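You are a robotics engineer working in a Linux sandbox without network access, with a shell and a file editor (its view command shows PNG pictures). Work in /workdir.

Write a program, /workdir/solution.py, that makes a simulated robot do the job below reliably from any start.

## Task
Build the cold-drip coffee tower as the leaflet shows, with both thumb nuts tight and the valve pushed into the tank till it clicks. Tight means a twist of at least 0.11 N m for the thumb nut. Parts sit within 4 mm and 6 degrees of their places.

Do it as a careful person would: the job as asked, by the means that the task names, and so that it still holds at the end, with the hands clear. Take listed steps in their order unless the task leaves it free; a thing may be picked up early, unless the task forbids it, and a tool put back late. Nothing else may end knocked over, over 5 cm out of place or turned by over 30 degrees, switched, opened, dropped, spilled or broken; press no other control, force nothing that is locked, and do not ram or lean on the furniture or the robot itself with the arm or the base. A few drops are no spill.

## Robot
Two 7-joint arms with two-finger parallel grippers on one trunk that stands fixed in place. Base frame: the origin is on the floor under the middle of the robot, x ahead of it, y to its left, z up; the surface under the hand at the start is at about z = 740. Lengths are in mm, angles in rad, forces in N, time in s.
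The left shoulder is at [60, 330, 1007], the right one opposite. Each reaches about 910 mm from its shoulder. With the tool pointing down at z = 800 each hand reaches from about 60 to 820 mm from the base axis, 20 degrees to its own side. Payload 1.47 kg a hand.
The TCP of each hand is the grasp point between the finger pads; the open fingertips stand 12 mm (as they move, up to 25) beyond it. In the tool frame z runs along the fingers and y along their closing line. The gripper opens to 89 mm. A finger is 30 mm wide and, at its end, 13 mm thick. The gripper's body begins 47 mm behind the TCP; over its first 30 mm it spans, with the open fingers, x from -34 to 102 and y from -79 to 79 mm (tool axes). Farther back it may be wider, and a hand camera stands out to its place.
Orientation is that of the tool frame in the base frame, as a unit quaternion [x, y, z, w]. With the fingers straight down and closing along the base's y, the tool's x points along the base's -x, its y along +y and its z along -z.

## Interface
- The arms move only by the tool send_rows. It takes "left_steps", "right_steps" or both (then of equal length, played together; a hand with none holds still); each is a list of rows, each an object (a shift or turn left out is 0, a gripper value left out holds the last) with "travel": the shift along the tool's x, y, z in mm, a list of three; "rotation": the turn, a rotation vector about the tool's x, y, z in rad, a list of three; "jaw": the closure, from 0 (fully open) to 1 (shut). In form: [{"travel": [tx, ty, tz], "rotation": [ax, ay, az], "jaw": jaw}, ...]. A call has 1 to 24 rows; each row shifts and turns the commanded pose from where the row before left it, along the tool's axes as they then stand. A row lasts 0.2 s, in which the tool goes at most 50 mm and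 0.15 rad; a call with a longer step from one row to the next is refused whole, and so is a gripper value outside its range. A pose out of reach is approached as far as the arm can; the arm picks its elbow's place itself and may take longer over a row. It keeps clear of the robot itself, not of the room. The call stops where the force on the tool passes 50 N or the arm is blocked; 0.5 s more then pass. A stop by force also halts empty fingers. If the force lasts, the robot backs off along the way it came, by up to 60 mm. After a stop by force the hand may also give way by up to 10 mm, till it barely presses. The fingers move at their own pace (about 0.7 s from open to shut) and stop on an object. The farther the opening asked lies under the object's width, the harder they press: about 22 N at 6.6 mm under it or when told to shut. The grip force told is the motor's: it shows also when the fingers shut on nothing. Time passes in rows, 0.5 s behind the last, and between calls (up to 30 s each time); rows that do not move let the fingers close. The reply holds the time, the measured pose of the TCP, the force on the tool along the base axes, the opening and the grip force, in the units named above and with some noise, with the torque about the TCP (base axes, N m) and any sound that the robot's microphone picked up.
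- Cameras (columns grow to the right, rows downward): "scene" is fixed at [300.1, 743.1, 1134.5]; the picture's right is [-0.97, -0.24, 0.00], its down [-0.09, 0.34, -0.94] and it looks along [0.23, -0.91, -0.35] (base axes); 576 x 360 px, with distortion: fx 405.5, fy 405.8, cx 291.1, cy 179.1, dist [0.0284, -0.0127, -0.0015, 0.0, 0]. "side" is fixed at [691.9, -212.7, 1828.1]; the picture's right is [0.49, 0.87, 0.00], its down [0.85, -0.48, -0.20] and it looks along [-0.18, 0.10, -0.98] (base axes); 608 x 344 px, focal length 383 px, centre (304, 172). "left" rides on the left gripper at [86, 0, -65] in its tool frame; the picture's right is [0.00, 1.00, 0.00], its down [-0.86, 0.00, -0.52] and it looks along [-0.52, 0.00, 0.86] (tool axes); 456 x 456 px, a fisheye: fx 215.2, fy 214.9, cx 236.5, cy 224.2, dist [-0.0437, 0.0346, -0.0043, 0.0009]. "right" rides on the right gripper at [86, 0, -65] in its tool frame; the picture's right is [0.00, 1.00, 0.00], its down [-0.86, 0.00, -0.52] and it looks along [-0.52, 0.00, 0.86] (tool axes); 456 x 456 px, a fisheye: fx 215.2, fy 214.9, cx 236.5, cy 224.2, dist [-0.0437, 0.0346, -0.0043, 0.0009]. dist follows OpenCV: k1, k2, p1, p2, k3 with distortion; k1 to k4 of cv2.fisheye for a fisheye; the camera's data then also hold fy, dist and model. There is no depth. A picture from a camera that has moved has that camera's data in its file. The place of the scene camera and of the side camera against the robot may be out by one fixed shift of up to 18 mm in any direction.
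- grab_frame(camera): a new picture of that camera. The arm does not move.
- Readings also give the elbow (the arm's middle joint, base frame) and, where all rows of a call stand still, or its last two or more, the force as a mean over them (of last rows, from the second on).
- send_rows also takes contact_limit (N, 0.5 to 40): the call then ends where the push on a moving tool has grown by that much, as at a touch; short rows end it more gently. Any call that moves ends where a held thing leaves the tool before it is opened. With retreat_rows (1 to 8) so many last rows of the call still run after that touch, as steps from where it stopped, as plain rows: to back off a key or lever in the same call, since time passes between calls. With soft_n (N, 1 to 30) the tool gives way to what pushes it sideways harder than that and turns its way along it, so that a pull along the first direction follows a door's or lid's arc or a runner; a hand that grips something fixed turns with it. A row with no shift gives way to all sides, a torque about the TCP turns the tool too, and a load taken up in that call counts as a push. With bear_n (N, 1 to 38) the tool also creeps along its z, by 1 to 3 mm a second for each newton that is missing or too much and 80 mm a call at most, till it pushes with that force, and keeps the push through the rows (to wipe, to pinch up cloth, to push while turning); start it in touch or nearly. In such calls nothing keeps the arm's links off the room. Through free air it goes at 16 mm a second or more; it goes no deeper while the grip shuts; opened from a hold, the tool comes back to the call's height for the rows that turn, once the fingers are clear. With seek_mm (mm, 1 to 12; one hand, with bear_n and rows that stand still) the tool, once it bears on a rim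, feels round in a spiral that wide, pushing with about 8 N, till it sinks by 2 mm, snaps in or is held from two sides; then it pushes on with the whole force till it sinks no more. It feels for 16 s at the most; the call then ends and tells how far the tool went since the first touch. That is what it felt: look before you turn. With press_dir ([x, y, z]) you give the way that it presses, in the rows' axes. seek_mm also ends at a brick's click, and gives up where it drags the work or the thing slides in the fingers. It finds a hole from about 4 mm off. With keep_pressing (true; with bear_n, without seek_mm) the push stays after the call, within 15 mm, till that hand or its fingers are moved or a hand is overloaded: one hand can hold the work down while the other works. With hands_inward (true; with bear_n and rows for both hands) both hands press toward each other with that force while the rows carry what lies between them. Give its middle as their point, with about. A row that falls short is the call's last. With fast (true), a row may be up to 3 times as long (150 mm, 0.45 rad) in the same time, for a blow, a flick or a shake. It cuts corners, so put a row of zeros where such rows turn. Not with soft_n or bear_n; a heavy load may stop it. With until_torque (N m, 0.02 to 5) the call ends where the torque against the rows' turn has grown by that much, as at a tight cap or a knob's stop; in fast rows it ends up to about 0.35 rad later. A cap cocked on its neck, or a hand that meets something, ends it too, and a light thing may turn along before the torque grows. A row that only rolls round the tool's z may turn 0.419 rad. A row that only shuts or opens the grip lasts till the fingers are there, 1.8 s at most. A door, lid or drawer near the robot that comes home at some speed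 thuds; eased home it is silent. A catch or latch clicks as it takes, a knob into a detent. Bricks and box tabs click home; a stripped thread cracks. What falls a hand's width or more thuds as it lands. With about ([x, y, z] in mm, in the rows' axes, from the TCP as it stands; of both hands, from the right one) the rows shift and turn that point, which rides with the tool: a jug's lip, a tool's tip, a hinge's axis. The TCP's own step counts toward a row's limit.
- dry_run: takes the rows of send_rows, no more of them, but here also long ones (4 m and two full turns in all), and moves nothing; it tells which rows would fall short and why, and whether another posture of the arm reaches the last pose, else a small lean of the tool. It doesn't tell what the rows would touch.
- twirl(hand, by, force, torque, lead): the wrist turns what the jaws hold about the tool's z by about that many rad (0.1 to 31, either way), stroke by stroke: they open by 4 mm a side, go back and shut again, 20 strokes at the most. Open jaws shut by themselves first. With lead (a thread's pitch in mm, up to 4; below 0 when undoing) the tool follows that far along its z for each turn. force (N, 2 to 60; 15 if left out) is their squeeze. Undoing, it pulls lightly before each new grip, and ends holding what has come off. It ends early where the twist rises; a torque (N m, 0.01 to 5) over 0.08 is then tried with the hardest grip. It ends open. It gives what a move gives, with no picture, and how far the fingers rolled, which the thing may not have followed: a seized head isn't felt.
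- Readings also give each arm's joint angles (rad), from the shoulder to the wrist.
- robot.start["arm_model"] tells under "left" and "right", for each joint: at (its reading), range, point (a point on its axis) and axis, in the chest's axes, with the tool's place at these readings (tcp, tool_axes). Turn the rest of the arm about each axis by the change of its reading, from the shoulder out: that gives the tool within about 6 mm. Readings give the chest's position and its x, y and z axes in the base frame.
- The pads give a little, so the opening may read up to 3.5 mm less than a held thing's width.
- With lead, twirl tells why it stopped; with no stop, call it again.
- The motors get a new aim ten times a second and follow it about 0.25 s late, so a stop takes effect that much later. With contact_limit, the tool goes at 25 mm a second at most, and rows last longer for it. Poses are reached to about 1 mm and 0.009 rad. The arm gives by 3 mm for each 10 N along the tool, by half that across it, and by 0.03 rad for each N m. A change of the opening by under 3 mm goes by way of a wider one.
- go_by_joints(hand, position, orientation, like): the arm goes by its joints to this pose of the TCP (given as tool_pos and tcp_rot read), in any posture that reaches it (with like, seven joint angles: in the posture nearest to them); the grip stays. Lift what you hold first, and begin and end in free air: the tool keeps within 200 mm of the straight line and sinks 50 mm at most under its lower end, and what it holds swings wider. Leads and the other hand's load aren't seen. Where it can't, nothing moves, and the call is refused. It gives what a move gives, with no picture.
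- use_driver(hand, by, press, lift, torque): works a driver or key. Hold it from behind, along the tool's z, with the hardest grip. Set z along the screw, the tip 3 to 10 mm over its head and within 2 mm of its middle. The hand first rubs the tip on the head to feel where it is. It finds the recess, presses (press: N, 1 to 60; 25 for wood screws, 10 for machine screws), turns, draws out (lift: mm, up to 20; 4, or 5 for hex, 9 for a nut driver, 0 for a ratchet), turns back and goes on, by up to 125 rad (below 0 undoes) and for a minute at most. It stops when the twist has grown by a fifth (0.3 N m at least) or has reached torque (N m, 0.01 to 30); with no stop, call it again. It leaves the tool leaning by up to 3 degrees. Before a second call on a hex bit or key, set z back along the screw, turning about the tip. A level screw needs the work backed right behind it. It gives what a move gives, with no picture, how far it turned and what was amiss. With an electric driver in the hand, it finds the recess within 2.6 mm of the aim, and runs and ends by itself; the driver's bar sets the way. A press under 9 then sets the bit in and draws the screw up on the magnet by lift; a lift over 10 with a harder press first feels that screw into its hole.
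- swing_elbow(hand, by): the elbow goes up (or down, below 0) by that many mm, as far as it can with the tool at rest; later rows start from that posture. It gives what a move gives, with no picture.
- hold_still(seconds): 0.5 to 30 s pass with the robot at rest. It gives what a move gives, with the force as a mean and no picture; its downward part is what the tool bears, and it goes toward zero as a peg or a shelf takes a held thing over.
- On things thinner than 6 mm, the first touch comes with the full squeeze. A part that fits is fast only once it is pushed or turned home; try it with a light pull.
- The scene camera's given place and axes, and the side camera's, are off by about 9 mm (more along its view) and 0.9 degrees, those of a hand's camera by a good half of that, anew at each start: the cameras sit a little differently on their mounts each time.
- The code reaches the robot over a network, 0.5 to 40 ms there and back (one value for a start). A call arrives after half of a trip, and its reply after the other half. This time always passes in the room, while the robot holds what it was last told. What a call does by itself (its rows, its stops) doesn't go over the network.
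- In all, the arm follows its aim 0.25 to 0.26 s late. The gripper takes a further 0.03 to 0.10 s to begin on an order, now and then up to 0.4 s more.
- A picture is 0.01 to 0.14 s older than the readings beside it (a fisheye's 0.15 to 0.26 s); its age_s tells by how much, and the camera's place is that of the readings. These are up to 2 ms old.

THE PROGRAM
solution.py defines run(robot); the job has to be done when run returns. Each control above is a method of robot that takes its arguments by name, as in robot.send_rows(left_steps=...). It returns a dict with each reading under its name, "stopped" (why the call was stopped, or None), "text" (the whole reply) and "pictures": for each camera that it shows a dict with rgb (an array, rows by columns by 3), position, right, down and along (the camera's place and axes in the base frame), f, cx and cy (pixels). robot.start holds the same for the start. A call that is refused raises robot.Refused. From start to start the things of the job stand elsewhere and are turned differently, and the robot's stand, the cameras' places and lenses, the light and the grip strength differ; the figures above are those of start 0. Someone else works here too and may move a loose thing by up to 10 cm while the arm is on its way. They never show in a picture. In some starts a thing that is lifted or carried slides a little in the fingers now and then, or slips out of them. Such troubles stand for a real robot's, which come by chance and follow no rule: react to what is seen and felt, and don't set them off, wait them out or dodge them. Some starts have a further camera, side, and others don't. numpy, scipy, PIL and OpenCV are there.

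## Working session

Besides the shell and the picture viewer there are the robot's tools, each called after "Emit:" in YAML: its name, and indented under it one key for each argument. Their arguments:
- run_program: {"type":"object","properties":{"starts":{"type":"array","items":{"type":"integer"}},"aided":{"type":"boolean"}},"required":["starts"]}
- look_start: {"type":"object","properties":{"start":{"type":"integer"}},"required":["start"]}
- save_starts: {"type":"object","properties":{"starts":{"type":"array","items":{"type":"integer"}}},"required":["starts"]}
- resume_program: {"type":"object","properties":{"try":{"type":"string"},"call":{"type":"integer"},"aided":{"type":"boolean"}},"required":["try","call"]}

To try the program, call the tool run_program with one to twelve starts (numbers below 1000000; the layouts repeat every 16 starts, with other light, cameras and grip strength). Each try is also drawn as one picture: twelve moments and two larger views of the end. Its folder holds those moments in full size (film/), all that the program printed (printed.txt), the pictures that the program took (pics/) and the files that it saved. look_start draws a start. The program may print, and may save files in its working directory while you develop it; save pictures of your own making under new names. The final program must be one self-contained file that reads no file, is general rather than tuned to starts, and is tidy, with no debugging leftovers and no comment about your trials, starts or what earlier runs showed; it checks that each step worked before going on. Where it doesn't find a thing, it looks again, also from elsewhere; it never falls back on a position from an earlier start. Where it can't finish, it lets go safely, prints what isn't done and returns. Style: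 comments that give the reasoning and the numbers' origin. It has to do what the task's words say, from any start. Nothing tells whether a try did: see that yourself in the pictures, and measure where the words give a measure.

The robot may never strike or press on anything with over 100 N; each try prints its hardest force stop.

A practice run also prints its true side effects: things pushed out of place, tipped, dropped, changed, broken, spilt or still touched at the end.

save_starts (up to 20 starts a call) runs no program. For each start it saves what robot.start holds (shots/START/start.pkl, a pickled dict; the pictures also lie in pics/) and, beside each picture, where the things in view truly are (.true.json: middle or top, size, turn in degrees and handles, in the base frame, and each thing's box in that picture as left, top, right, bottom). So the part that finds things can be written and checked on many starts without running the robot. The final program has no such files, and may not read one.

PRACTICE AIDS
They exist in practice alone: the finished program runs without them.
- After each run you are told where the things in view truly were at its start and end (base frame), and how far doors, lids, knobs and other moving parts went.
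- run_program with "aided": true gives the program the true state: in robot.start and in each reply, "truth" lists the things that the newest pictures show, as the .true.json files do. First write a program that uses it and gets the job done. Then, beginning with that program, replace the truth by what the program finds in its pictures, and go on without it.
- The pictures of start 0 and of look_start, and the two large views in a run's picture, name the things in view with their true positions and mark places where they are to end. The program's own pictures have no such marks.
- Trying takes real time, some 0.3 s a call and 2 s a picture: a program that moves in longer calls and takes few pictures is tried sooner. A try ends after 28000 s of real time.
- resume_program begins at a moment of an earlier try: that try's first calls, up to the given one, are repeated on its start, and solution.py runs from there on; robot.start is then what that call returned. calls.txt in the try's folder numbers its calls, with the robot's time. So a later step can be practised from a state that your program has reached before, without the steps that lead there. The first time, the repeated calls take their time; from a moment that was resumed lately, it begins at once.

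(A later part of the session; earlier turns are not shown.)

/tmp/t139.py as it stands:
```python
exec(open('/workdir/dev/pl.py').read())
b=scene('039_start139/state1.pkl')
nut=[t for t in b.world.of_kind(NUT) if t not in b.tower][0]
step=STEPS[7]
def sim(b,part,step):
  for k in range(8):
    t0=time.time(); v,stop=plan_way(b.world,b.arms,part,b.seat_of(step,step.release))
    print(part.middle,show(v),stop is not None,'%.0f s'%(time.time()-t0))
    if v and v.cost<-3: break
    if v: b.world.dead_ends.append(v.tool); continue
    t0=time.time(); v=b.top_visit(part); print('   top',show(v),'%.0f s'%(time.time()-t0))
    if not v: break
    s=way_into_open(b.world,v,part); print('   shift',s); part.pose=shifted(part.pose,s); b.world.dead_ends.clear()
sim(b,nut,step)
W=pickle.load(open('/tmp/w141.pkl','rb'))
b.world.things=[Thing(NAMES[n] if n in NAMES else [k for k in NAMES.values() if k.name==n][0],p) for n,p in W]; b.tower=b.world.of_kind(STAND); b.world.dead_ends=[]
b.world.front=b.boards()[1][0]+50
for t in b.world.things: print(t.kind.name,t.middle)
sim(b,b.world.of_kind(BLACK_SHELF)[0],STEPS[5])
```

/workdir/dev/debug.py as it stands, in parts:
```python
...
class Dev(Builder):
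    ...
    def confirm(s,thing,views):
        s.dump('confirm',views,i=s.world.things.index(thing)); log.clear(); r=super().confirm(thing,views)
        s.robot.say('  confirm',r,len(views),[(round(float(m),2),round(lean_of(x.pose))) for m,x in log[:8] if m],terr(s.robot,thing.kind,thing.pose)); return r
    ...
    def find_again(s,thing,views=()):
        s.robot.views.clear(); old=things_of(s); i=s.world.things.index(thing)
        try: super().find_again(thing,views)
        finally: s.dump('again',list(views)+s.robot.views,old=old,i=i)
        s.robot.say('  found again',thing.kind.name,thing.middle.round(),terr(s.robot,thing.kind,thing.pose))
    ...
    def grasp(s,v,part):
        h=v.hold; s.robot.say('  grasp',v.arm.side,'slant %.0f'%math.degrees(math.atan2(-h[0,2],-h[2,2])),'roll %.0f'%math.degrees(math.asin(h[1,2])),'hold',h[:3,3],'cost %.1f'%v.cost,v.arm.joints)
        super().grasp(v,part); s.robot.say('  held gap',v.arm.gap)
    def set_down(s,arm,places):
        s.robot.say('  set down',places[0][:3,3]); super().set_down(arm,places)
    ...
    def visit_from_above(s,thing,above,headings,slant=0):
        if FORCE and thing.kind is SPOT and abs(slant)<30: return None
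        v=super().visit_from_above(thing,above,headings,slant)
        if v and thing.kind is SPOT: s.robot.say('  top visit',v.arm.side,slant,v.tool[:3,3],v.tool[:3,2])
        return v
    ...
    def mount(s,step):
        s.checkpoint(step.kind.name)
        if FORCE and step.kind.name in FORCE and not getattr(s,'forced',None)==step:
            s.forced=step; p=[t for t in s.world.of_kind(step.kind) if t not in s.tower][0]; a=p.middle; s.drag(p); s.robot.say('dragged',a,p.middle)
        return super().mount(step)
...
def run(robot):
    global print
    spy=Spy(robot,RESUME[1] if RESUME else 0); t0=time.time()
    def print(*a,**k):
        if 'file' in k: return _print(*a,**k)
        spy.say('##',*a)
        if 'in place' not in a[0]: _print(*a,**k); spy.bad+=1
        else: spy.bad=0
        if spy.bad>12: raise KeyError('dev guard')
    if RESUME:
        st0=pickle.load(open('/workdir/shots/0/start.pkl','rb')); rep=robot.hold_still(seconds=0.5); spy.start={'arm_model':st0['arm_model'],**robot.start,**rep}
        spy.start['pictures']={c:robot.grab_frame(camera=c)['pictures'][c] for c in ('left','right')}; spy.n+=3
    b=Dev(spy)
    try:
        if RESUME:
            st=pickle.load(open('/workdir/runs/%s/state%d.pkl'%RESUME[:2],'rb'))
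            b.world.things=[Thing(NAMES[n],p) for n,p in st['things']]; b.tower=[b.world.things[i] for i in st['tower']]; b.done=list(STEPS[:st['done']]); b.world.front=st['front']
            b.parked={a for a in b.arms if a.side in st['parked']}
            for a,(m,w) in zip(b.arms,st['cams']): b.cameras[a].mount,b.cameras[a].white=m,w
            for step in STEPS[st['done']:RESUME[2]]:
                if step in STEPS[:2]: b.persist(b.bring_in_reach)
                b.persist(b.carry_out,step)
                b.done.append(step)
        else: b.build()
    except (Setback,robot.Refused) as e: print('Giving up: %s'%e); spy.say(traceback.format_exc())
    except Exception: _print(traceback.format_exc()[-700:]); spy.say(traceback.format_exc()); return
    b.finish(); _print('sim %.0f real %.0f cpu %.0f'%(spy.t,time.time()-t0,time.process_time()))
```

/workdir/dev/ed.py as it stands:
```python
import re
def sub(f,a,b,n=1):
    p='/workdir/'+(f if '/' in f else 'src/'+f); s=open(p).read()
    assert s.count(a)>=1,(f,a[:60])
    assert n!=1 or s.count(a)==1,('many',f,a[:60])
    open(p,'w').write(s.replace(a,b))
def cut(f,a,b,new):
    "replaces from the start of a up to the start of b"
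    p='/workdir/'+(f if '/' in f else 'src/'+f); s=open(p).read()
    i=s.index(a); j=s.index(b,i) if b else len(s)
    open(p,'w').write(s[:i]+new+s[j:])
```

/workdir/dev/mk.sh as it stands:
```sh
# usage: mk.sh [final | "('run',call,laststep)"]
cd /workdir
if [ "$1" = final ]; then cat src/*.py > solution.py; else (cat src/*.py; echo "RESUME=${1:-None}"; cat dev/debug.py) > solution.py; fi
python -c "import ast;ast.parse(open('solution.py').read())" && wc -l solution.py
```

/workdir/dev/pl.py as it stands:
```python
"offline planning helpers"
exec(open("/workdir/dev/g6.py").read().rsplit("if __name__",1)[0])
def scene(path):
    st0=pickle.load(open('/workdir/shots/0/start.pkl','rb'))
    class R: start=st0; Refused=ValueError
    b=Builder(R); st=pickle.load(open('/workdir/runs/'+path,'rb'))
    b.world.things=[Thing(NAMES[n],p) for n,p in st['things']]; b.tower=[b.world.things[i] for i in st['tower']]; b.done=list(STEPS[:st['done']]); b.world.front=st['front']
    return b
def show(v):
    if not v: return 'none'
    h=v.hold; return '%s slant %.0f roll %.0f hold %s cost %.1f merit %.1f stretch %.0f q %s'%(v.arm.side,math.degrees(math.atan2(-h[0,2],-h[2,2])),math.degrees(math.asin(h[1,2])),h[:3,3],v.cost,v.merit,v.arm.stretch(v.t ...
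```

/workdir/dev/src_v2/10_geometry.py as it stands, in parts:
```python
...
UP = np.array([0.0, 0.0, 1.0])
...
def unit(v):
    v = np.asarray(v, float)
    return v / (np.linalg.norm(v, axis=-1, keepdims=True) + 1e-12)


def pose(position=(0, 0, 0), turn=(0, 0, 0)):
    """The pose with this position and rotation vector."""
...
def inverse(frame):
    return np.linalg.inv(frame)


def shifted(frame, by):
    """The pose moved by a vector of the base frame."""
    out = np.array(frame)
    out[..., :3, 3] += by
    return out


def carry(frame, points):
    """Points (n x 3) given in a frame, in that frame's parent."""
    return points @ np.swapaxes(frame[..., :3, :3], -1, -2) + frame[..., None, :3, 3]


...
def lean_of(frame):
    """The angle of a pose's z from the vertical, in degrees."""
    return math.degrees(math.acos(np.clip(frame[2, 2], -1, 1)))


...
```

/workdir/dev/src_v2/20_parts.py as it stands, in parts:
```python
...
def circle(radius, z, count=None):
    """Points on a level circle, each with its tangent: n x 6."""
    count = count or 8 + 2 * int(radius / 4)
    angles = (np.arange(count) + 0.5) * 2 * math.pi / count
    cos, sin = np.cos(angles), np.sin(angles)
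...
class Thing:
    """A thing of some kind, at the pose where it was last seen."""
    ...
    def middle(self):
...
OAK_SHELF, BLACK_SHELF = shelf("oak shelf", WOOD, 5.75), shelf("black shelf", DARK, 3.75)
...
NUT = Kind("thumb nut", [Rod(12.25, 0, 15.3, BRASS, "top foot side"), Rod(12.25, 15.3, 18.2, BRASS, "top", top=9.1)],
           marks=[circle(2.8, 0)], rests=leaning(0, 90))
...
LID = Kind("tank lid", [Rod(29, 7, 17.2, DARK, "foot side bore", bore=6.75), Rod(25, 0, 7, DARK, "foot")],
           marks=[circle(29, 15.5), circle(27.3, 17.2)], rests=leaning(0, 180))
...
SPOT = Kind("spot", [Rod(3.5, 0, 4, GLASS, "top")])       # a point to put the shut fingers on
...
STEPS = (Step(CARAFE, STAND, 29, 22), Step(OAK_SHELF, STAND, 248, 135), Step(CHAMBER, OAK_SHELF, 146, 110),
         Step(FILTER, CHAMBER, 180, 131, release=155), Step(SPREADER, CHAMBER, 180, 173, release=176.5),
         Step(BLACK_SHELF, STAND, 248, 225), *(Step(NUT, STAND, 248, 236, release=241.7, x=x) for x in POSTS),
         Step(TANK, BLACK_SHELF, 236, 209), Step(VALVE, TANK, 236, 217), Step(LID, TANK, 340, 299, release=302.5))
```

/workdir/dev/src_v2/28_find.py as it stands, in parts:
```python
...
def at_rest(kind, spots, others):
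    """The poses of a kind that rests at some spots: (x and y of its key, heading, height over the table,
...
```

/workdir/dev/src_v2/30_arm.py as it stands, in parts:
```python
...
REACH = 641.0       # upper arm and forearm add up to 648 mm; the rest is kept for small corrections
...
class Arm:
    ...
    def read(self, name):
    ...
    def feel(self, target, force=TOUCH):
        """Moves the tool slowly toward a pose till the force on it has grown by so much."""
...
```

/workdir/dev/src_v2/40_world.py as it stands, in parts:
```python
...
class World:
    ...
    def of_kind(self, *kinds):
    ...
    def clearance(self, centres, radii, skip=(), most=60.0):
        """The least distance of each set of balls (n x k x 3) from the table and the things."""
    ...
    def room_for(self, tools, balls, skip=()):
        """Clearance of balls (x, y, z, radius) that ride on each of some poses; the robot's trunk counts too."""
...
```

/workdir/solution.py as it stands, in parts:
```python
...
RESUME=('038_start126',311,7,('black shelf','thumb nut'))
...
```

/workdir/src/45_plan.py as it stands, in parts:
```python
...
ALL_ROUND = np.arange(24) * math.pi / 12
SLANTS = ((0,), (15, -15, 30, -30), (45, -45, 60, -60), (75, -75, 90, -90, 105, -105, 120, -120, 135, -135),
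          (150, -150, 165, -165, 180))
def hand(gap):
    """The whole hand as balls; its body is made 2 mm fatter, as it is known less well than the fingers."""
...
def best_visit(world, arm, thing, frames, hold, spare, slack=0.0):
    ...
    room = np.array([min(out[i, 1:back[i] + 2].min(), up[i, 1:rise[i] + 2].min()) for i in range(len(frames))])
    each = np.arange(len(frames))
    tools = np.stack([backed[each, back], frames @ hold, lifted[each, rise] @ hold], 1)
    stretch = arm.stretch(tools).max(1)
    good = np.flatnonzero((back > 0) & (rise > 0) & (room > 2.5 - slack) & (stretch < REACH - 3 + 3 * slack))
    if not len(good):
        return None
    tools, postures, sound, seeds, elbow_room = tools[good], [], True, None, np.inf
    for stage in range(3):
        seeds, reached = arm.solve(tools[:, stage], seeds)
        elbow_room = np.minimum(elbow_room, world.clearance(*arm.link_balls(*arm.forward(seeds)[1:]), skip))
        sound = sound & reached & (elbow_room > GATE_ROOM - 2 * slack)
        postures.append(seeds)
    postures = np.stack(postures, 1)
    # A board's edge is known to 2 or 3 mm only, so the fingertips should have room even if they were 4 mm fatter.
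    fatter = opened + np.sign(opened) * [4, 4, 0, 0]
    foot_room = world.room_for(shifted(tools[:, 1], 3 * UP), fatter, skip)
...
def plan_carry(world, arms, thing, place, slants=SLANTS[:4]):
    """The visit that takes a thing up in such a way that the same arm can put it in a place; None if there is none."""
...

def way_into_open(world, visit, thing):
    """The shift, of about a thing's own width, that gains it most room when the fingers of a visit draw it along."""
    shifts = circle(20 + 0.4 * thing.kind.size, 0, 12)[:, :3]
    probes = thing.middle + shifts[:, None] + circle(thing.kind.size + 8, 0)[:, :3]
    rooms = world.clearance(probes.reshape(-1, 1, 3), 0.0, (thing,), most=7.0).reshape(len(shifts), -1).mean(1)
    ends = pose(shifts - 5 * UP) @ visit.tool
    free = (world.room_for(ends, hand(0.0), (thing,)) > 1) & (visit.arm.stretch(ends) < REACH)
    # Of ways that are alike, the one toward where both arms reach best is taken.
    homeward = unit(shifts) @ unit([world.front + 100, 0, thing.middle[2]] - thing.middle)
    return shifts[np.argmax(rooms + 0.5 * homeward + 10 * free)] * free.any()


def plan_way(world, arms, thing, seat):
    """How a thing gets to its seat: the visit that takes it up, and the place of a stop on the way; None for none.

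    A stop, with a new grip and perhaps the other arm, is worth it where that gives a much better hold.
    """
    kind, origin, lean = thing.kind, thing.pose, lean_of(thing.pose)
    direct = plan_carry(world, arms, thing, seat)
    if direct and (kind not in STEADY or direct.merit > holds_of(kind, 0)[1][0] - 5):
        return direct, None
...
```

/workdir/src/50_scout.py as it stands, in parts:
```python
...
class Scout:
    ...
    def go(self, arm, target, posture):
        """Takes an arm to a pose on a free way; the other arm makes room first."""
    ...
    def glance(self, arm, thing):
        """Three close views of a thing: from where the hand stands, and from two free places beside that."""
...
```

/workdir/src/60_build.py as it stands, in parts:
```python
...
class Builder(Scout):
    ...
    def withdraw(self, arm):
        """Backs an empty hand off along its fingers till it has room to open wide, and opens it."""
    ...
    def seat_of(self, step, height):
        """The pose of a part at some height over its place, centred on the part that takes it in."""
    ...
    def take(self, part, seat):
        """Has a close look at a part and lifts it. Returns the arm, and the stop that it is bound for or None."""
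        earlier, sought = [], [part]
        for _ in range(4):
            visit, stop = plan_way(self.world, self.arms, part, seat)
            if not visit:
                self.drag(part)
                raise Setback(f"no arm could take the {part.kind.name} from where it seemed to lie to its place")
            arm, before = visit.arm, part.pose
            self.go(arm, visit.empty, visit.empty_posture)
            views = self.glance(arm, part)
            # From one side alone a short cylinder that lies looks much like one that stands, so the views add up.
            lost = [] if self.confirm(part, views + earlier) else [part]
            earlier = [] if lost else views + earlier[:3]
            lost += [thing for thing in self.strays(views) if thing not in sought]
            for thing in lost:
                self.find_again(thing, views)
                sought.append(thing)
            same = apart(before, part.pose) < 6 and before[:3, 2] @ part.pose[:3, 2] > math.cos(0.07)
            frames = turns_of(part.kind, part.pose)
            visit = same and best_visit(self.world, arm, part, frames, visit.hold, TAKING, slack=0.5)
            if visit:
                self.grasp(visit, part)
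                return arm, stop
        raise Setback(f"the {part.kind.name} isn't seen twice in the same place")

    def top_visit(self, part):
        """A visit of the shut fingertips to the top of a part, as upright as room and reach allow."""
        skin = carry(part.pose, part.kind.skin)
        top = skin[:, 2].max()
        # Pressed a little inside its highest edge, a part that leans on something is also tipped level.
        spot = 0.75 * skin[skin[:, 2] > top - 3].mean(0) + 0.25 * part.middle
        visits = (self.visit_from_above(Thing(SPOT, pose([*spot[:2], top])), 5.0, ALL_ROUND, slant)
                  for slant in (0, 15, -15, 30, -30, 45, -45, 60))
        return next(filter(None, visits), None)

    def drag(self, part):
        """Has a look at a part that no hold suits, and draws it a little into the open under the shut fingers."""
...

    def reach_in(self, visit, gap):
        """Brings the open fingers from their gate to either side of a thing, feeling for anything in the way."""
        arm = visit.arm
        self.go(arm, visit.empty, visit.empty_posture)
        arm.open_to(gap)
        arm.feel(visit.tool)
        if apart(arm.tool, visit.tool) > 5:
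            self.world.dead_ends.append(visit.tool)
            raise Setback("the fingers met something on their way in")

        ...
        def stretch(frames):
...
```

View /workdir/runs/040_start126/film.png

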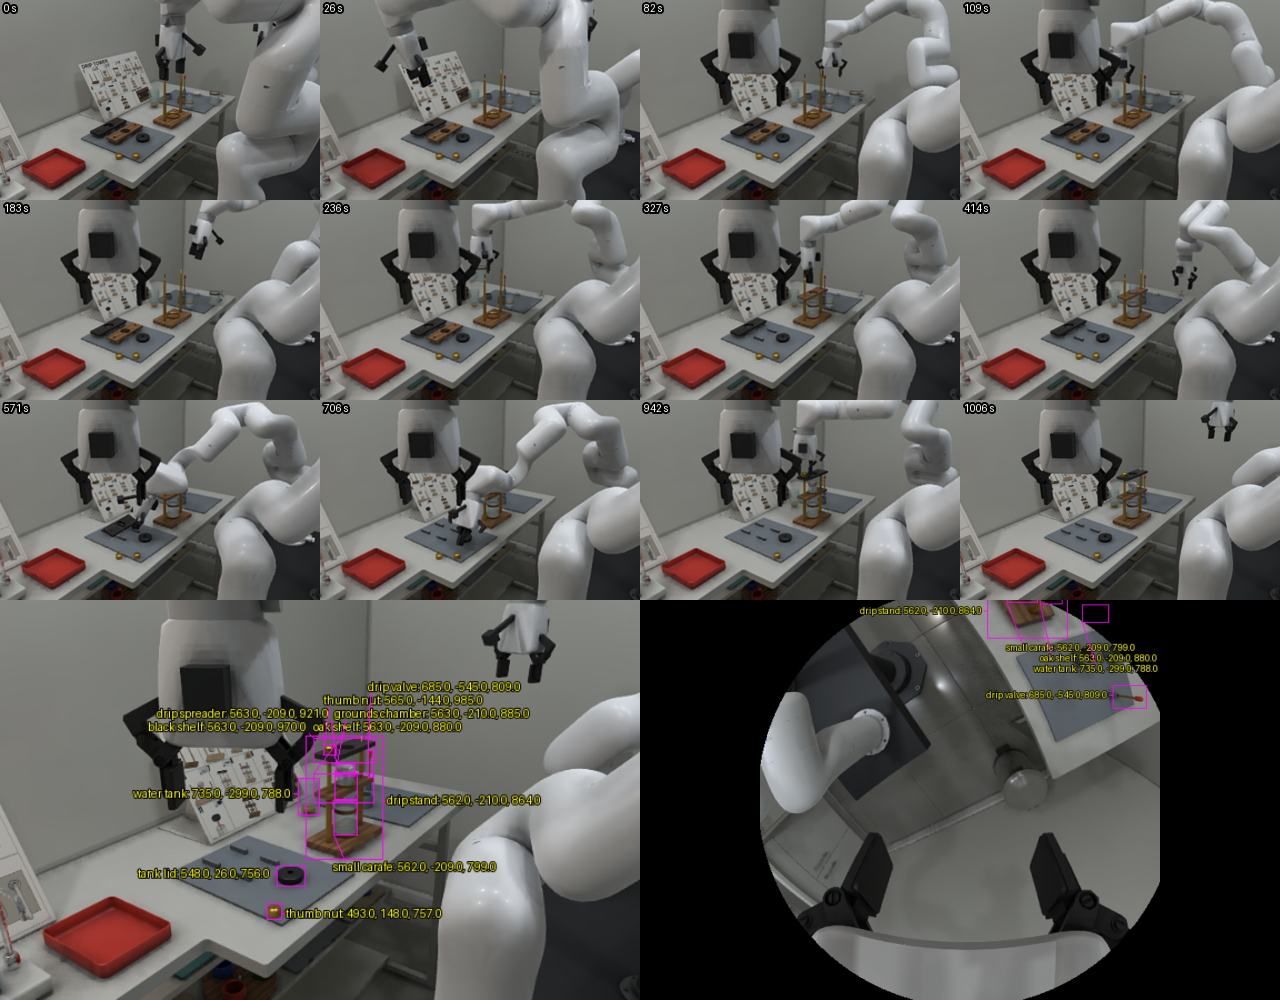

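```bash
cd /workdir; sed -n '95,115p' runs/040_start126/calls.txt | cut -c1-200; grep -n "^32[5-9]\|^33[0-3]\|^4[01][0-9] " runs/040_start126/calls.txt | cut -c1-100; grep -h "dragged" runs/0*/log.txt; ls runs/040_start126
```

```text
95 182.5 s grab_frame
96 185.3 s send_rows
97 186.3 s hold_still
98 186.4 s grab_frame
99 189.2 s send_rows
100 190.2 s hold_still
101 190.2 s grab_frame
102 193.0 s send_rows
103 194.1 s hold_still
104 194.1 s grab_frame
105 196.9 s send_rows
106 197.9 s hold_still
107 197.9 s grab_frame
108 200.7 s send_rows
109 202.1 s swing_elbow
110 203.1 s hold_still
111 203.1 s grab_frame
112 209.0 s send_rows
113 210.0 s hold_still
114 210.0 s grab_frame
115 212.4 s send_rows
325:325 549.0 s send_rows
326:326 550.4 s send_rows
327:327 552.1 s send_rows
328:328 554.0 s send_rows
329:329 559.1 s send_rows
330:330 560.4 s send_rows
331:331 561.7 s send_rows
332:332 562.7 s hold_still
333:333 562.7 s grab_frame
400:400 688.3 s send_rows
401:401 689.3 s hold_still
402:402 689.3 s grab_frame
403:403 690.7 s send_rows
404:404 691.7 s hold_still
405:405 691.7 s grab_frame
406:406 694.1 s send_rows
407:407 695.1 s hold_still
408:408 695.1 s grab_frame
409:409 698.0 s send_rows
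410:410 699.7 s send_rows
411:411 701.2 s send_rows
412:412 702.4 s send_rows
413:413 705.1 s send_rows
414:414 706.0 s send_rows
415:415 707.5 s send_rows
416:416 708.5 s hold_still
417:417 708.5 s grab_frame
418:418 709.9 s send_rows
419:419 710.9 s hold_still
314 541 dragged [ 684.  -479.4  748.6] [ 678.2 -455.8  748.6]
416 703 dragged [353.6 134.5 753.5] [351.4 132.4 752.6]
348 595 dragged [734.1  44.5 765.5] [699.6   7.2 766.3]
423 714 dragged [495.2 152.  757.1] [493.1 147.3 757.1]
calls.txt
d001_confirm.pkl
d002_again.pkl
d003_confirm.pkl
d004_confirm.pkl
d005_grip.pkl
d006_tower.pkl
d007_tower.pkl
d008_confirm.pkl
d009_again.pkl
d010_confirm.pkl
d011_grip.pkl
d012_confirm.pkl
d013_grip.pkl
d014_tower.pkl
d015_tower.pkl
d016_tower.pkl
film
film.png
log.txt
pics
printed.txt
solution.py
state314.pkl
state399.pkl
state491.pkl
```

```bash
cd /workdir; python - <<'E'
exec(open('/workdir/dev/ed.py').read())
cut('60_build.py','    def top_visit(self, part):','    def reach_in(','''    def plan_shove(self, part):
        """The visit that puts the shut fingers behind a part, or over a shelf's hole, and their way from there."""
        skin = carry(part.pose, part.kind.skin)
        for shift in ways_into_open(self.world, part):
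            spot = np.array([*part.middle[:2], skin[:, 2].max()])
            if part.kind.round:
                # The fingers reach 22 mm from their middle, and come in high enough to clear a board beside the part.
                spot += unit(shift) * (((skin - spot) @ unit(shift)).min() - 24) + (6 - np.ptp(skin[:, 2])) * UP
            for slant in 0, 15, -15, 30, -30, 45, -45, 60:
                visit = self.visit_from_above(Thing(SPOT, pose(spot)), 5.0, ALL_ROUND, slant)
                end = visit and shifted(visit.tool, shift)
                if visit and self.world.room_for(end, hand(0.0), (part,)) > 1 and visit.arm.stretch(end) < REACH:
                    return visit, shift
        return None, None

    def shove(self, part):
        """Has a look at a part that no hold suits, and moves it a little into the open with the shut fingers."""
        visit, _ = self.plan_shove(part)
        if not visit:
            return self.find_again(part)
        self.go(visit.arm, visit.empty, visit.empty_posture)
        views, before = self.glance(visit.arm, part), part.pose
        if not self.confirm(part, views):
            return self.find_again(part, views)
        visit, shift = self.plan_shove(part)
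        # If it lies otherwise than it seemed, a hold may suit it after all.
        if visit and before[:3, 2] @ part.pose[:3, 2] > math.cos(0.3):
            arm, foot = visit.arm, carry(part.pose, part.kind.skin)[:, 2].min()
            self.reach_in(visit, 0.0)
            arm.feel(shifted(visit.tool, (foot - 3 - (visit.tool @ inverse(visit.hold))[2, 3]) * UP))
            arm.feel(shifted(arm.aim, shift), 6)
            self.withdraw(arm)
            self.world.dead_ends.clear()
            part.pose = shifted(part.pose, 0.8 * shift)
            self.find_again(part, self.glance(arm, part))

''')
sub('60_build.py','self.drag(part)','self.shove(part)')
cut('45_plan.py','def way_into_open(','def plan_way(','''def ways_into_open(world, thing):
    """The better half of twelve shifts for a thing that is hemmed in or far off; the best come first."""
    shifts = circle(35 + 0.3 * thing.kind.size, 0, 12)[:, :3]
    probes = thing.middle + shifts[:, None] + circle(thing.kind.size + 8, 0)[:, :3]
    rooms = world.clearance(probes.reshape(-1, 1, 3), 0.0, (thing,), most=7.0).reshape(len(shifts), -1).mean(1)
    # Of ways that gain it about as much room, those toward where both arms reach best are taken.
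    homeward = unit(shifts) @ unit([world.front + 100, 0, thing.middle[2]] - thing.middle)
    return shifts[np.argsort(-rooms - homeward)[:6]]


''')
sub('dev/debug.py','s.drag(p)','s.shove(p)')
sub('dev/debug.py','''            for step in STEPS[st['done']:RESUME[2]]:''','''            if RESUME[2]=='exp': exec(open('/workdir/dev/exp.py').read(),globals()); experiment(b); return
            for step in STEPS[st['done']:RESUME[2]]:''')
E
cat > dev/exp.py <<'E'
def experiment(b):
    global FORCE
    say=b.robot.say; w=b.world
    def shove(p):
        a=p.middle; b.shove(p); say('SHOVED',p.kind.name,a,p.middle,'lean %.0f'%lean_of(p.pose))
    def lay(p,laid):
        take=plan_carry(w,b.arms,p,laid,SLANTS); say('lay',bool(take))
        b.go(take.arm,take.empty,take.empty_posture); b.confirm(p,b.glance(take.arm,p)); take=plan_carry(w,b.arms,p,laid,SLANTS)
        b.grasp(take,p); b.set_down(take.arm,[laid]); b.find_again(p,b.glance(take.arm,p))
    n1,n2=w.of_kind(NUT); sh=w.of_kind(BLACK_SHELF)[0]
    FORCE=1; shove(n1)
    lay(n2,at_rest(NUT,np.array([[450,-60,0.5,2,math.pi/2,0]]),w.things)[0])
    shove(n2); FORCE=None; shove(n2)
    shove(sh); shove(sh)
    shove(w.of_kind(LID)[0])
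E
bash dev/mk.sh "('038_start126',311,'exp')"; export OMP_NUM_THREADS=1 OPENBLAS_NUM_THREADS=1; python - <<'E'
s=open('/tmp/t139.py').read()
s=s.replace("v=b.top_visit(part); print","v,s=b.plan_shove(part); print").replace("s=way_into_open(b.world,v,part); ","").replace("if v: b.world.dead_ends.append(v.tool); continue","").replace("v,stop=plan_way(b.world,b.arms,part,b.seat_of(step,step.release))","v=stop=None").replace("range(8)","range(3)").replace("shifted(part.pose,s)","shifted(part.pose,.8*s)")
open('/tmp/t139.py','w').write(s)
E
timeout 200 python /tmp/t139.py
```

```text
2394 solution.py
[ 558.31 -107.59  753.49] none False 0 s
   top right slant -30 roll 0 hold [-1.11  0.   32.92] cost -8.1 merit 0.0 stretch 406 q [ 0.62  0.37 -0.04  2.14 -0.83  0.7  -1.1 ] 0 s
   shift [38.23 10.24  0.  ]
[588.89 -99.39 753.49] none False 0 s
   top right slant -30 roll 0 hold [-1.11  0.   32.92] cost -7.5 merit 0.0 stretch 557 q [ 0.56  0.77 -0.03  1.46 -0.54  1.14 -1.01] 0 s
   shift [-38.23  10.24   0.  ]
[558.31 -91.2  753.49] none False 0 s
   top left slant -15 roll 0 hold [ 6.16  0.   32.25] cost -7.0 merit 0.0 stretch 533 q [ 0.68  0.6  -0.03  1.58  0.34  0.96  1.51] 0 s
   shift [ 38.23 -10.24   0.  ]
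glassware board [ 629.51 -430.43  762.  ]
shelf board [626.83  86.16 750.  ]
stand [ 586.85 -180.72  864.  ]
leaflet [ 890.64 -169.35  872.03]
scrap tray [683.91 406.65 755.  ]
black shelf [768.14  82.71 764.1 ]
[768.14  82.71 764.1 ] none False 0 s
   top left slant 15 roll 0 hold [-6.16  0.   32.25] cost -7.1 merit 0.0 stretch 620 q [ 0.32  1.01  0.02  0.99  0.05  0.88 -0.23] 0 s
   shift [-59.61 -15.97   0.  ]
[720.45  69.94 764.1 ] none False 0 s
   top left slant -0 roll 0 hold [-0.    0.   29.73] cost -6.5 merit 0.0 stretch 636 q [ 0.35  1.09  0.05  0.79 -0.05  1.27 -1.96] 0 s
   shift [-43.64 -43.64   0.  ]
[685.54  35.03 764.1 ] none False 0 s
   top left slant -0 roll 0 hold [-0.    0.   29.73] cost -8.5 merit 0.0 stretch 618 q [ 0.41  0.96  0.05  1.01 -0.05  1.17 -1.63] 0 s
   shift [-59.61 -15.97   0.  ]
```

Emit:
resume_program:
  try: "038_start126"
  call: 311
  aided: true

```text
start 126: the program ran to its end; ended at 567 s after 29 calls; force stops 0; side effects: none; picture: runs/041_start126/film.png
truly, at the start (base frame, mm): drip stand middle [561.0, -211.0, 864.0], turned -93.0 degrees; small carafe middle [477.0, -511.0, 785.0], turned 150.0 degrees; oak shelf middle [640.0, 45.0, 765.0], turned -90.0 degrees; grounds chamber middle [556.0, -367.0, 783.0], turned -31.0 degrees; filter disc middle [499.0, -671.0, 759.0], turned -100.0 degrees; drip spreader middle [620.0, -582.0, 756.0], turned -56.0 degrees; black shelf middle [735.0, 45.0, 765.0], turned -90.0 degrees; water tank middle [735.0, -299.0, 788.0], turned 111.0 degrees; tank lid middle [556.0, 32.0, 756.0], turned 43.0 degrees; thumb nut middle [495.0, 151.0, 757.0], turned -124.0 degrees; thumb nut middle [554.0, 179.0, 749.0], turned -98.0 degrees; drip valve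 middle [685.0, -545.0, 809.0], turned -90.0 degrees; shelf board middle [625.0, 45.0, 750.0], turned -90.0 degrees
truly, at the end (base frame, mm): drip stand middle [561.0, -211.0, 864.0], turned -93.0 degrees; small carafe middle [561.0, -211.0, 799.0], turned -165.0 degrees; oak shelf middle [561.0, -211.0, 880.0], turned -93.0 degrees; grounds chamber middle [561.0, -212.0, 885.0], turned -16.0 degrees; drip spreader middle [562.0, -212.0, 921.0], turned -27.0 degrees; black shelf middle [735.0, 45.0, 765.0], turned -90.0 degrees; water tank middle [735.0, -299.0, 788.0], turned 111.0 degrees; tank lid middle [556.0, 32.0, 756.0], turned 43.0 degrees; thumb nut middle [498.0, 118.0, 757.0], turned -137.0 degrees; thumb nut middle [554.0, 179.0, 749.0], turned -98.0 degrees; drip valve middle [685.0, -545.0, 809.0], turned -90.0 degrees; shelf board middle [625.0, 45.0, 750.0], turned -90.0 degrees; scrap tray middle [685.0, 360.0, 755.0], turned -90.0 degrees
Looking for the thumb nut again.
Traceback (most recent call last):
  File "solution.py", line 2386, in run
    if RESUME[2]=='exp': exec(open('/workdir/dev/exp.py').read(),globals()); experiment(b); return
                                                                             ~~~~~~~~~~^^^
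  File "<string>", line 12, in experiment
  File "<string>", line 8, in lay
AttributeError: 'NoneType' object has no attribute 'arm'
```

```bash
cd /workdir; cut -c1-200 runs/041_start126/log.txt | head -12; python - <<'E'
exec(open('/workdir/dev/ed.py').read())
cut('45_plan.py','def ways_into_open(','def plan_way(','''def ways_into_open(world, thing):
    """The better half of twelve shifts for a thing that is hemmed in or far off; the best come first."""
    shifts = circle(35 + 0.3 * thing.kind.size, 0, 12)[:, :3]
    # The room round it is probed two shifts ahead too, lest the next shift only take it back.
    rings = np.multiply.outer([0.5, 1, 2], shifts)[:, :, None] + thing.middle + circle(thing.kind.size + 8, 0)[:, :3]
    rooms = world.clearance(rings.reshape(-1, 1, 3), 0.0, (thing,), most=7.0).reshape(rings.shape[:3]).mean((0, 2))
    # Of ways that are about alike, those toward where both arms reach best are taken; none toward the table's edge.
    homeward = unit(shifts) @ unit([world.front + 100, 0, thing.middle[2]] - thing.middle)
    safe = shifts[:, 0] > min(0.0, world.front + 20 - thing.middle[0])
    return shifts[np.argsort(-rooms - 0.4 * homeward - 20 * safe)[:6]]


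''')
s=open('dev/exp.py').read()
s=s.replace("FORCE=1; shove(n1)","FORCE=1").replace("def lay(p,laid):\n        take=plan_carry(w,b.arms,p,laid,SLANTS); say('lay',bool(take))","def lay(p):\n        for h,(x,y) in itertools.product((-90,90,0,180),((540,-85),(500,-90),(560,100),(520,240))):\n            laid=at_rest(NUT,np.array([[x,y,math.radians(h),2,math.pi/2,0]]),w.things)[0]; take=plan_carry(w,b.arms,p,laid,SLANTS[2:])\n            if take: break\n        say('lay',h,x,y,bool(take))")
s=s.replace("lay(n2,at_rest(NUT,np.array([[450,-60,0.5,2,math.pi/2,0]]),w.things)[0])","lay(n2)")
open('dev/exp.py','w').write(s)
E
bash dev/mk.sh "('038_start126',311,'exp')"; export OMP_NUM_THREADS=1 OPENBLAS_NUM_THREADS=1; timeout 200 python /tmp/t139.py | grep -v "top "
```

```text
314 0   top visit right 30 [484.9 187.5 786.9] [ 0.4 -0.2 -0.9]
317 540     elbow right [ 1.49  1.02 -0.7   1.28  0.07  0.99  1.56] [ 1.14  0.88 -0.14  1.28 -0.49  1.04  1.84] -> [ 1.23  0.9  -0.28  1.27 -0.36  1.02  1.78] 1126.0 1149.0 plan 1153 tool [0.  0.  0.1
325 546   confirm True 3 [(0.46, 0), (0.46, 1), (0.42, 0), (0.26, 91), (0.2, 180), (0.29, 90)] err [-0.4 -0.2  0.1] tilt 0/0
325 546   top visit right 30 [484.3 186.2 786.9] [ 0.4 -0.2 -0.9]
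340 567 ## Looking for the thumb nut again.
340 567   found again thumb nut [498. 118. 757.] err [-0.3 -0.1  0.1] tilt 0/0
340 567 SHOVED thumb nut [495.2 152.  757.1] [497.7 117.9 757.1] lean 0
340 567 lay False
340 567 Traceback (most recent call last):
  File "solution.py", line 2386, in run
    if RESUME[2]=='exp': exec(open('/workdir/dev/exp.py').read(),globals()); experiment(b); return
                                                                             ~~~~~~~~~~^^^
2396 solution.py
[ 558.31 -107.59  753.49] none False 0 s
   shift [38.23 10.24  0.  ]
[588.89 -99.39 753.49] none False 0 s
   shift [ 38.23 -10.24   0.  ]
[ 619.47 -107.59  753.49] none False 0 s
   shift [-38.23  10.24   0.  ]
glassware board [ 629.51 -430.43  762.  ]
shelf board [626.83  86.16 750.  ]
stand [ 586.85 -180.72  864.  ]
leaflet [ 890.64 -169.35  872.03]
scrap tray [683.91 406.65 755.  ]
black shelf [768.14  82.71 764.1 ]
[768.14  82.71 764.1 ] none False 0 s
   shift [-59.61 -15.97   0.  ]
[720.45  69.94 764.1 ] none False 0 s
   shift [-59.61  15.97   0.  ]
[672.77  82.71 764.1 ] none False 0 s
   shift [-59.61 -15.97   0.  ]
```

Emit:
resume_program:
  try: "038_start126"
  call: 311
  aided: true

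```text
start 126: the program ran to its end; ended at 807 s after 170 calls; force stops 0; side effects: none; picture: runs/042_start126/film.png
truly, at the start (base frame, mm): drip stand middle [561.0, -211.0, 864.0], turned -93.0 degrees; small carafe middle [477.0, -511.0, 785.0], turned 150.0 degrees; oak shelf middle [640.0, 45.0, 765.0], turned -90.0 degrees; grounds chamber middle [556.0, -367.0, 783.0], turned -31.0 degrees; filter disc middle [499.0, -671.0, 759.0], turned -100.0 degrees; drip spreader middle [620.0, -582.0, 756.0], turned -56.0 degrees; black shelf middle [735.0, 45.0, 765.0], turned -90.0 degrees; water tank middle [735.0, -299.0, 788.0], turned 111.0 degrees; tank lid middle [556.0, 32.0, 756.0], turned 43.0 degrees; thumb nut middle [495.0, 151.0, 757.0], turned -124.0 degrees; thumb nut middle [554.0, 179.0, 749.0], turned -98.0 degrees; drip valve middle [685.0, -545.0, 809.0], turned -90.0 degrees; shelf board middle [625.0, 45.0, 750.0], turned -90.0 degrees
truly, at the end (base frame, mm): drip stand middle [561.0, -211.0, 864.0], turned -93.0 degrees; small carafe middle [561.0, -211.0, 799.0], turned -165.0 degrees; oak shelf middle [561.0, -211.0, 880.0], turned -93.0 degrees; grounds chamber middle [561.0, -212.0, 885.0], turned -16.0 degrees; drip spreader middle [562.0, -212.0, 921.0], turned -27.0 degrees; black shelf middle [705.0, 16.0, 763.0], turned -90.0 degrees; water tank middle [735.0, -299.0, 788.0], turned 111.0 degrees; tank lid middle [566.0, 1.0, 756.0], turned 49.0 degrees; thumb nut middle [495.0, 151.0, 757.0], turned -125.0 degrees; thumb nut middle [513.0, 77.0, 757.0], turned -45.0 degrees; drip valve middle [685.0, -545.0, 809.0], turned -90.0 degrees; shelf board middle [625.0, 45.0, 750.0], turned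 -90.0 degrees; tub parts board middle [832.0, 95.0, 588.0], turned -90.0 degrees; scrap tray middle [685.0, 360.0, 755.0], turned -90.0 degrees; tower leaflet middle [906.0, -216.0, 873.0], turned -90.0 degrees
Looking for the thumb nut again.
Looking for the thumb nut again.
Looking for the thumb nut again.
Looking for the black shelf again.
Looking for the black shelf again.
Looking for the tank lid again.
```

```bash
cd /workdir; grep -v "astray\|elbow" runs/042_start126/log.txt | cut -c1-230
```

```text
314 0 lay -90 560 100 True
326 556   confirm True 3 [(0.5, 0), (0.5, 1), (0.49, 0), (0.24, 89), (0.28, 180), (0.32, 93)] err [-0.3  2.   0.1] tilt 0/0
326 556   grasp left slant -30 roll 0 hold [-12.5   0.   30.1] cost -7.5 [-0.3  0.7  0.1  1.7  1.   1.3 -2.4]
330 569   met stopped in row 8 (left hand): the force on the tool changed by as much as was asked; the c [0.3 1.1 1.1] [-0.1  0.1  0.1] F [0.9, 0.5, 1.8] [0.0, -0.02, 0.01] gap 37.7 way 8
332 572   held gap 24.6
332 572   set down [567.6 100.  761.8]
337 583   grip change [0. 0. 0.] [0. 0. 0.] c 0.13 err [-0.8  0.1  1. ] tilt 90/90 | prior err [-0.8  0.1  1. ] tilt 90/90
341 594   let go: off plan [ 0.1 -0.3 -0.4] pokes [21.5]
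352 604 ## Looking for the thumb nut again.
352 604   found again thumb nut [559. 101. 760.] err [-0.3 -0.3  0.1] tilt 90/90
352 604   top visit left 30 [592.1 110.3 787.2] [ 0.5 -0.1 -0.9]
362 620   confirm True 3 [(0.4, 90), (0.4, 90), (0.3, 0), (0.41, 90), (0.2, 180), (0.3, 86)] err [-0.5  0.   0.8] tilt 90/90
362 620   top visit left 30 [592.2 110.9 787.8] [ 0.4 -0.2 -0.9]
377 640 ## Looking for the thumb nut again.
377 640   found again thumb nut [528. 102. 757.] err [-0.9  0.2  0.1] tilt 180/180
377 640 SHOVED thumb nut [558.7 100.7 760.1] [528.1 102.2 757.1] lean 180
377 640   top visit left 0 [553.6 127.7 783.7] [ 0.  0. -1.]
386 652   confirm True 3 [(0.42, 180), (0.42, 178), (0.16, 0), (0.11, 91), (0.46, 180), (0.17, 89)] err [-0.5  0.9  0.1] tilt 180/180
386 652   top visit left 0 [554.1 128.5 783.7] [ 0.  0. -1.]
401 673 ## Looking for the thumb nut again.
401 673   found again thumb nut [512.  79. 757.] err [-0.6  1.6  0.1] tilt 180/180
401 673 SHOVED thumb nut [528.1 102.2 757.1] [512.4  78.6 757.1] lean 180
401 673   top visit left 15 [739.5  41.5 803.3] [ 0.2 -0.1 -1. ]
410 687   confirm True 3 [(0.46, 0), (0.45, 1), (0.45, 0)] err [-0.6  0.6  0.5] tilt 0/0 yaw -0.0
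410 687   top visit left 15 [739.7  42.5 803.3] [ 0.2 -0.1 -1. ]
414 694   met stopped in row 4 (left hand): the force on the tool changed by as much as was asked; the c [0.5 0.3 2.9] [ 0.2 -0.  -0. ] F [-1.0, 0.8, 0.9] [0.0, 0.02, -0.01] gap 0.0 way 4
425 711 ## Looking for the black shelf again.
433 733   found again black shelf [707.  37. 767.] err [-1.1  0.7  2.5] tilt 16/24 yaw -0.4
433 733 SHOVED black shelf [734.1  44.5 765.5] [706.9  36.7 767.5] lean 16
433 733   top visit left 0 [706.9  36.7 810.8] [-0. -0. -1.]
433 733   top visit left 15 [712.2  39.8 813.3] [ 0.2  0.1 -1. ]
442 747   confirm True 3 [(0.34, 19), (0.34, 19), (0.31, 0), (0.32, 0), (0.46, 25), (0.34, 4)] err [ 0.7 -0.3  0.8] tilt 25/24 yaw -0.4
442 747   top visit left 15 [714.   38.8 815.2] [ 0.2  0.1 -1. ]
446 755   met stopped in row 8 (left hand): the force on the tool changed by as much as was asked; the c [-0.2 -0.1 14.3] [0.1 0.  0.1] F [-0.5, 0.5, 1.7] [0.0, -0.03, -0.02] gap 0.3 way 10
447 758   met stopped in row 9 (left hand): the force on the tool changed by as much as was asked; the c [10.  37.1  0.1] [0.3 0.1 0.2] F [-0.5, -0.1, 0.5] [-0.01, -0.01, 0.02] gap 0.3 way 16
457 769 ## Looking for the black shelf again.
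457 769   found again black shelf [706.  16. 763.] err [0.6 0.1 0.1] tilt 15/15 yaw 0.5
457 769 SHOVED black shelf [706.9  36.7 767.5] [705.6  16.1 763.1] lean 15
457 769   top visit left 0 [542.6  83.7 783.7] [-0. -0. -1.]
466 785   confirm True 3 [(0.4, 0), (0.39, 1), (0.39, 0), (0.28, 180)] err [ 0.1 -0.4  0.6] tilt 0/0
466 785   top visit left 0 [542.5  82.6 783.7] [-0. -0. -1.]
481 807 ## Looking for the tank lid again.
481 807   found again tank lid [566.   1. 757.] err [0.1 0.2 0.6] tilt 0/0
481 807 SHOVED tank lid [556.2  32.7 756.6] [566.1   1.2 756.6] lean 0
```

View /workdir/runs/042_start126/film.png

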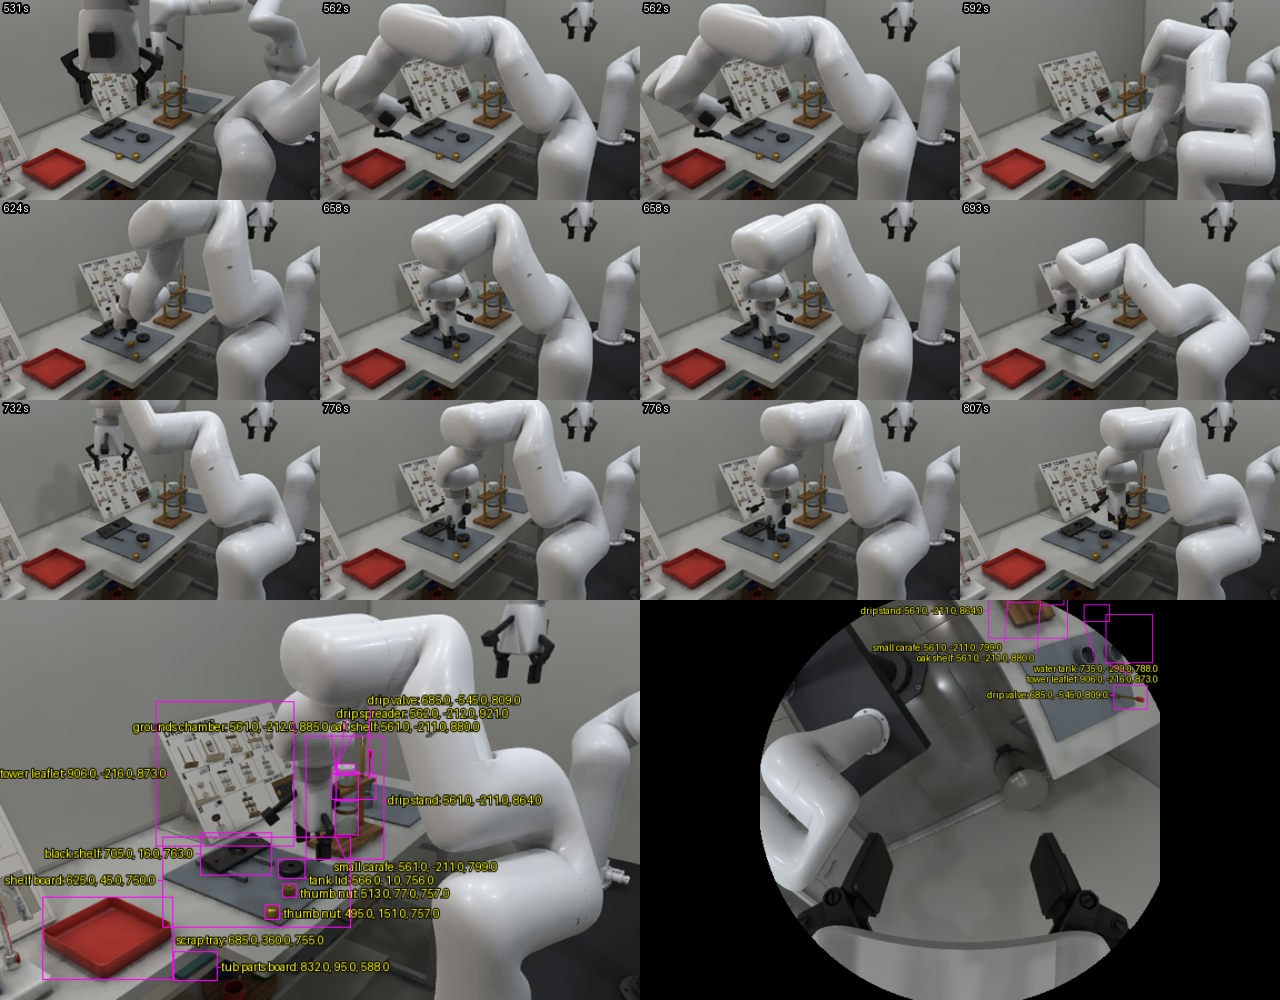

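```bash
cd /workdir; bash dev/mk.sh final; awk 'length>120{print FILENAME": "FNR}' solution.py; python -m pyflakes solution.py 2>/dev/null; grep -n "drag\|bear_n\|SPOT" solution.py; cp solution.py dev/final_v3.py
```

```text
2247 solution.py
343:SPOT = Kind("spot", [Rod(3.5, 0, 4, GLASS, "top")])       # a point to put the shut fingers on
1946:                visit = self.visit_from_above(Thing(SPOT, pose(spot)), 5.0, ALL_ROUND, slant)
```

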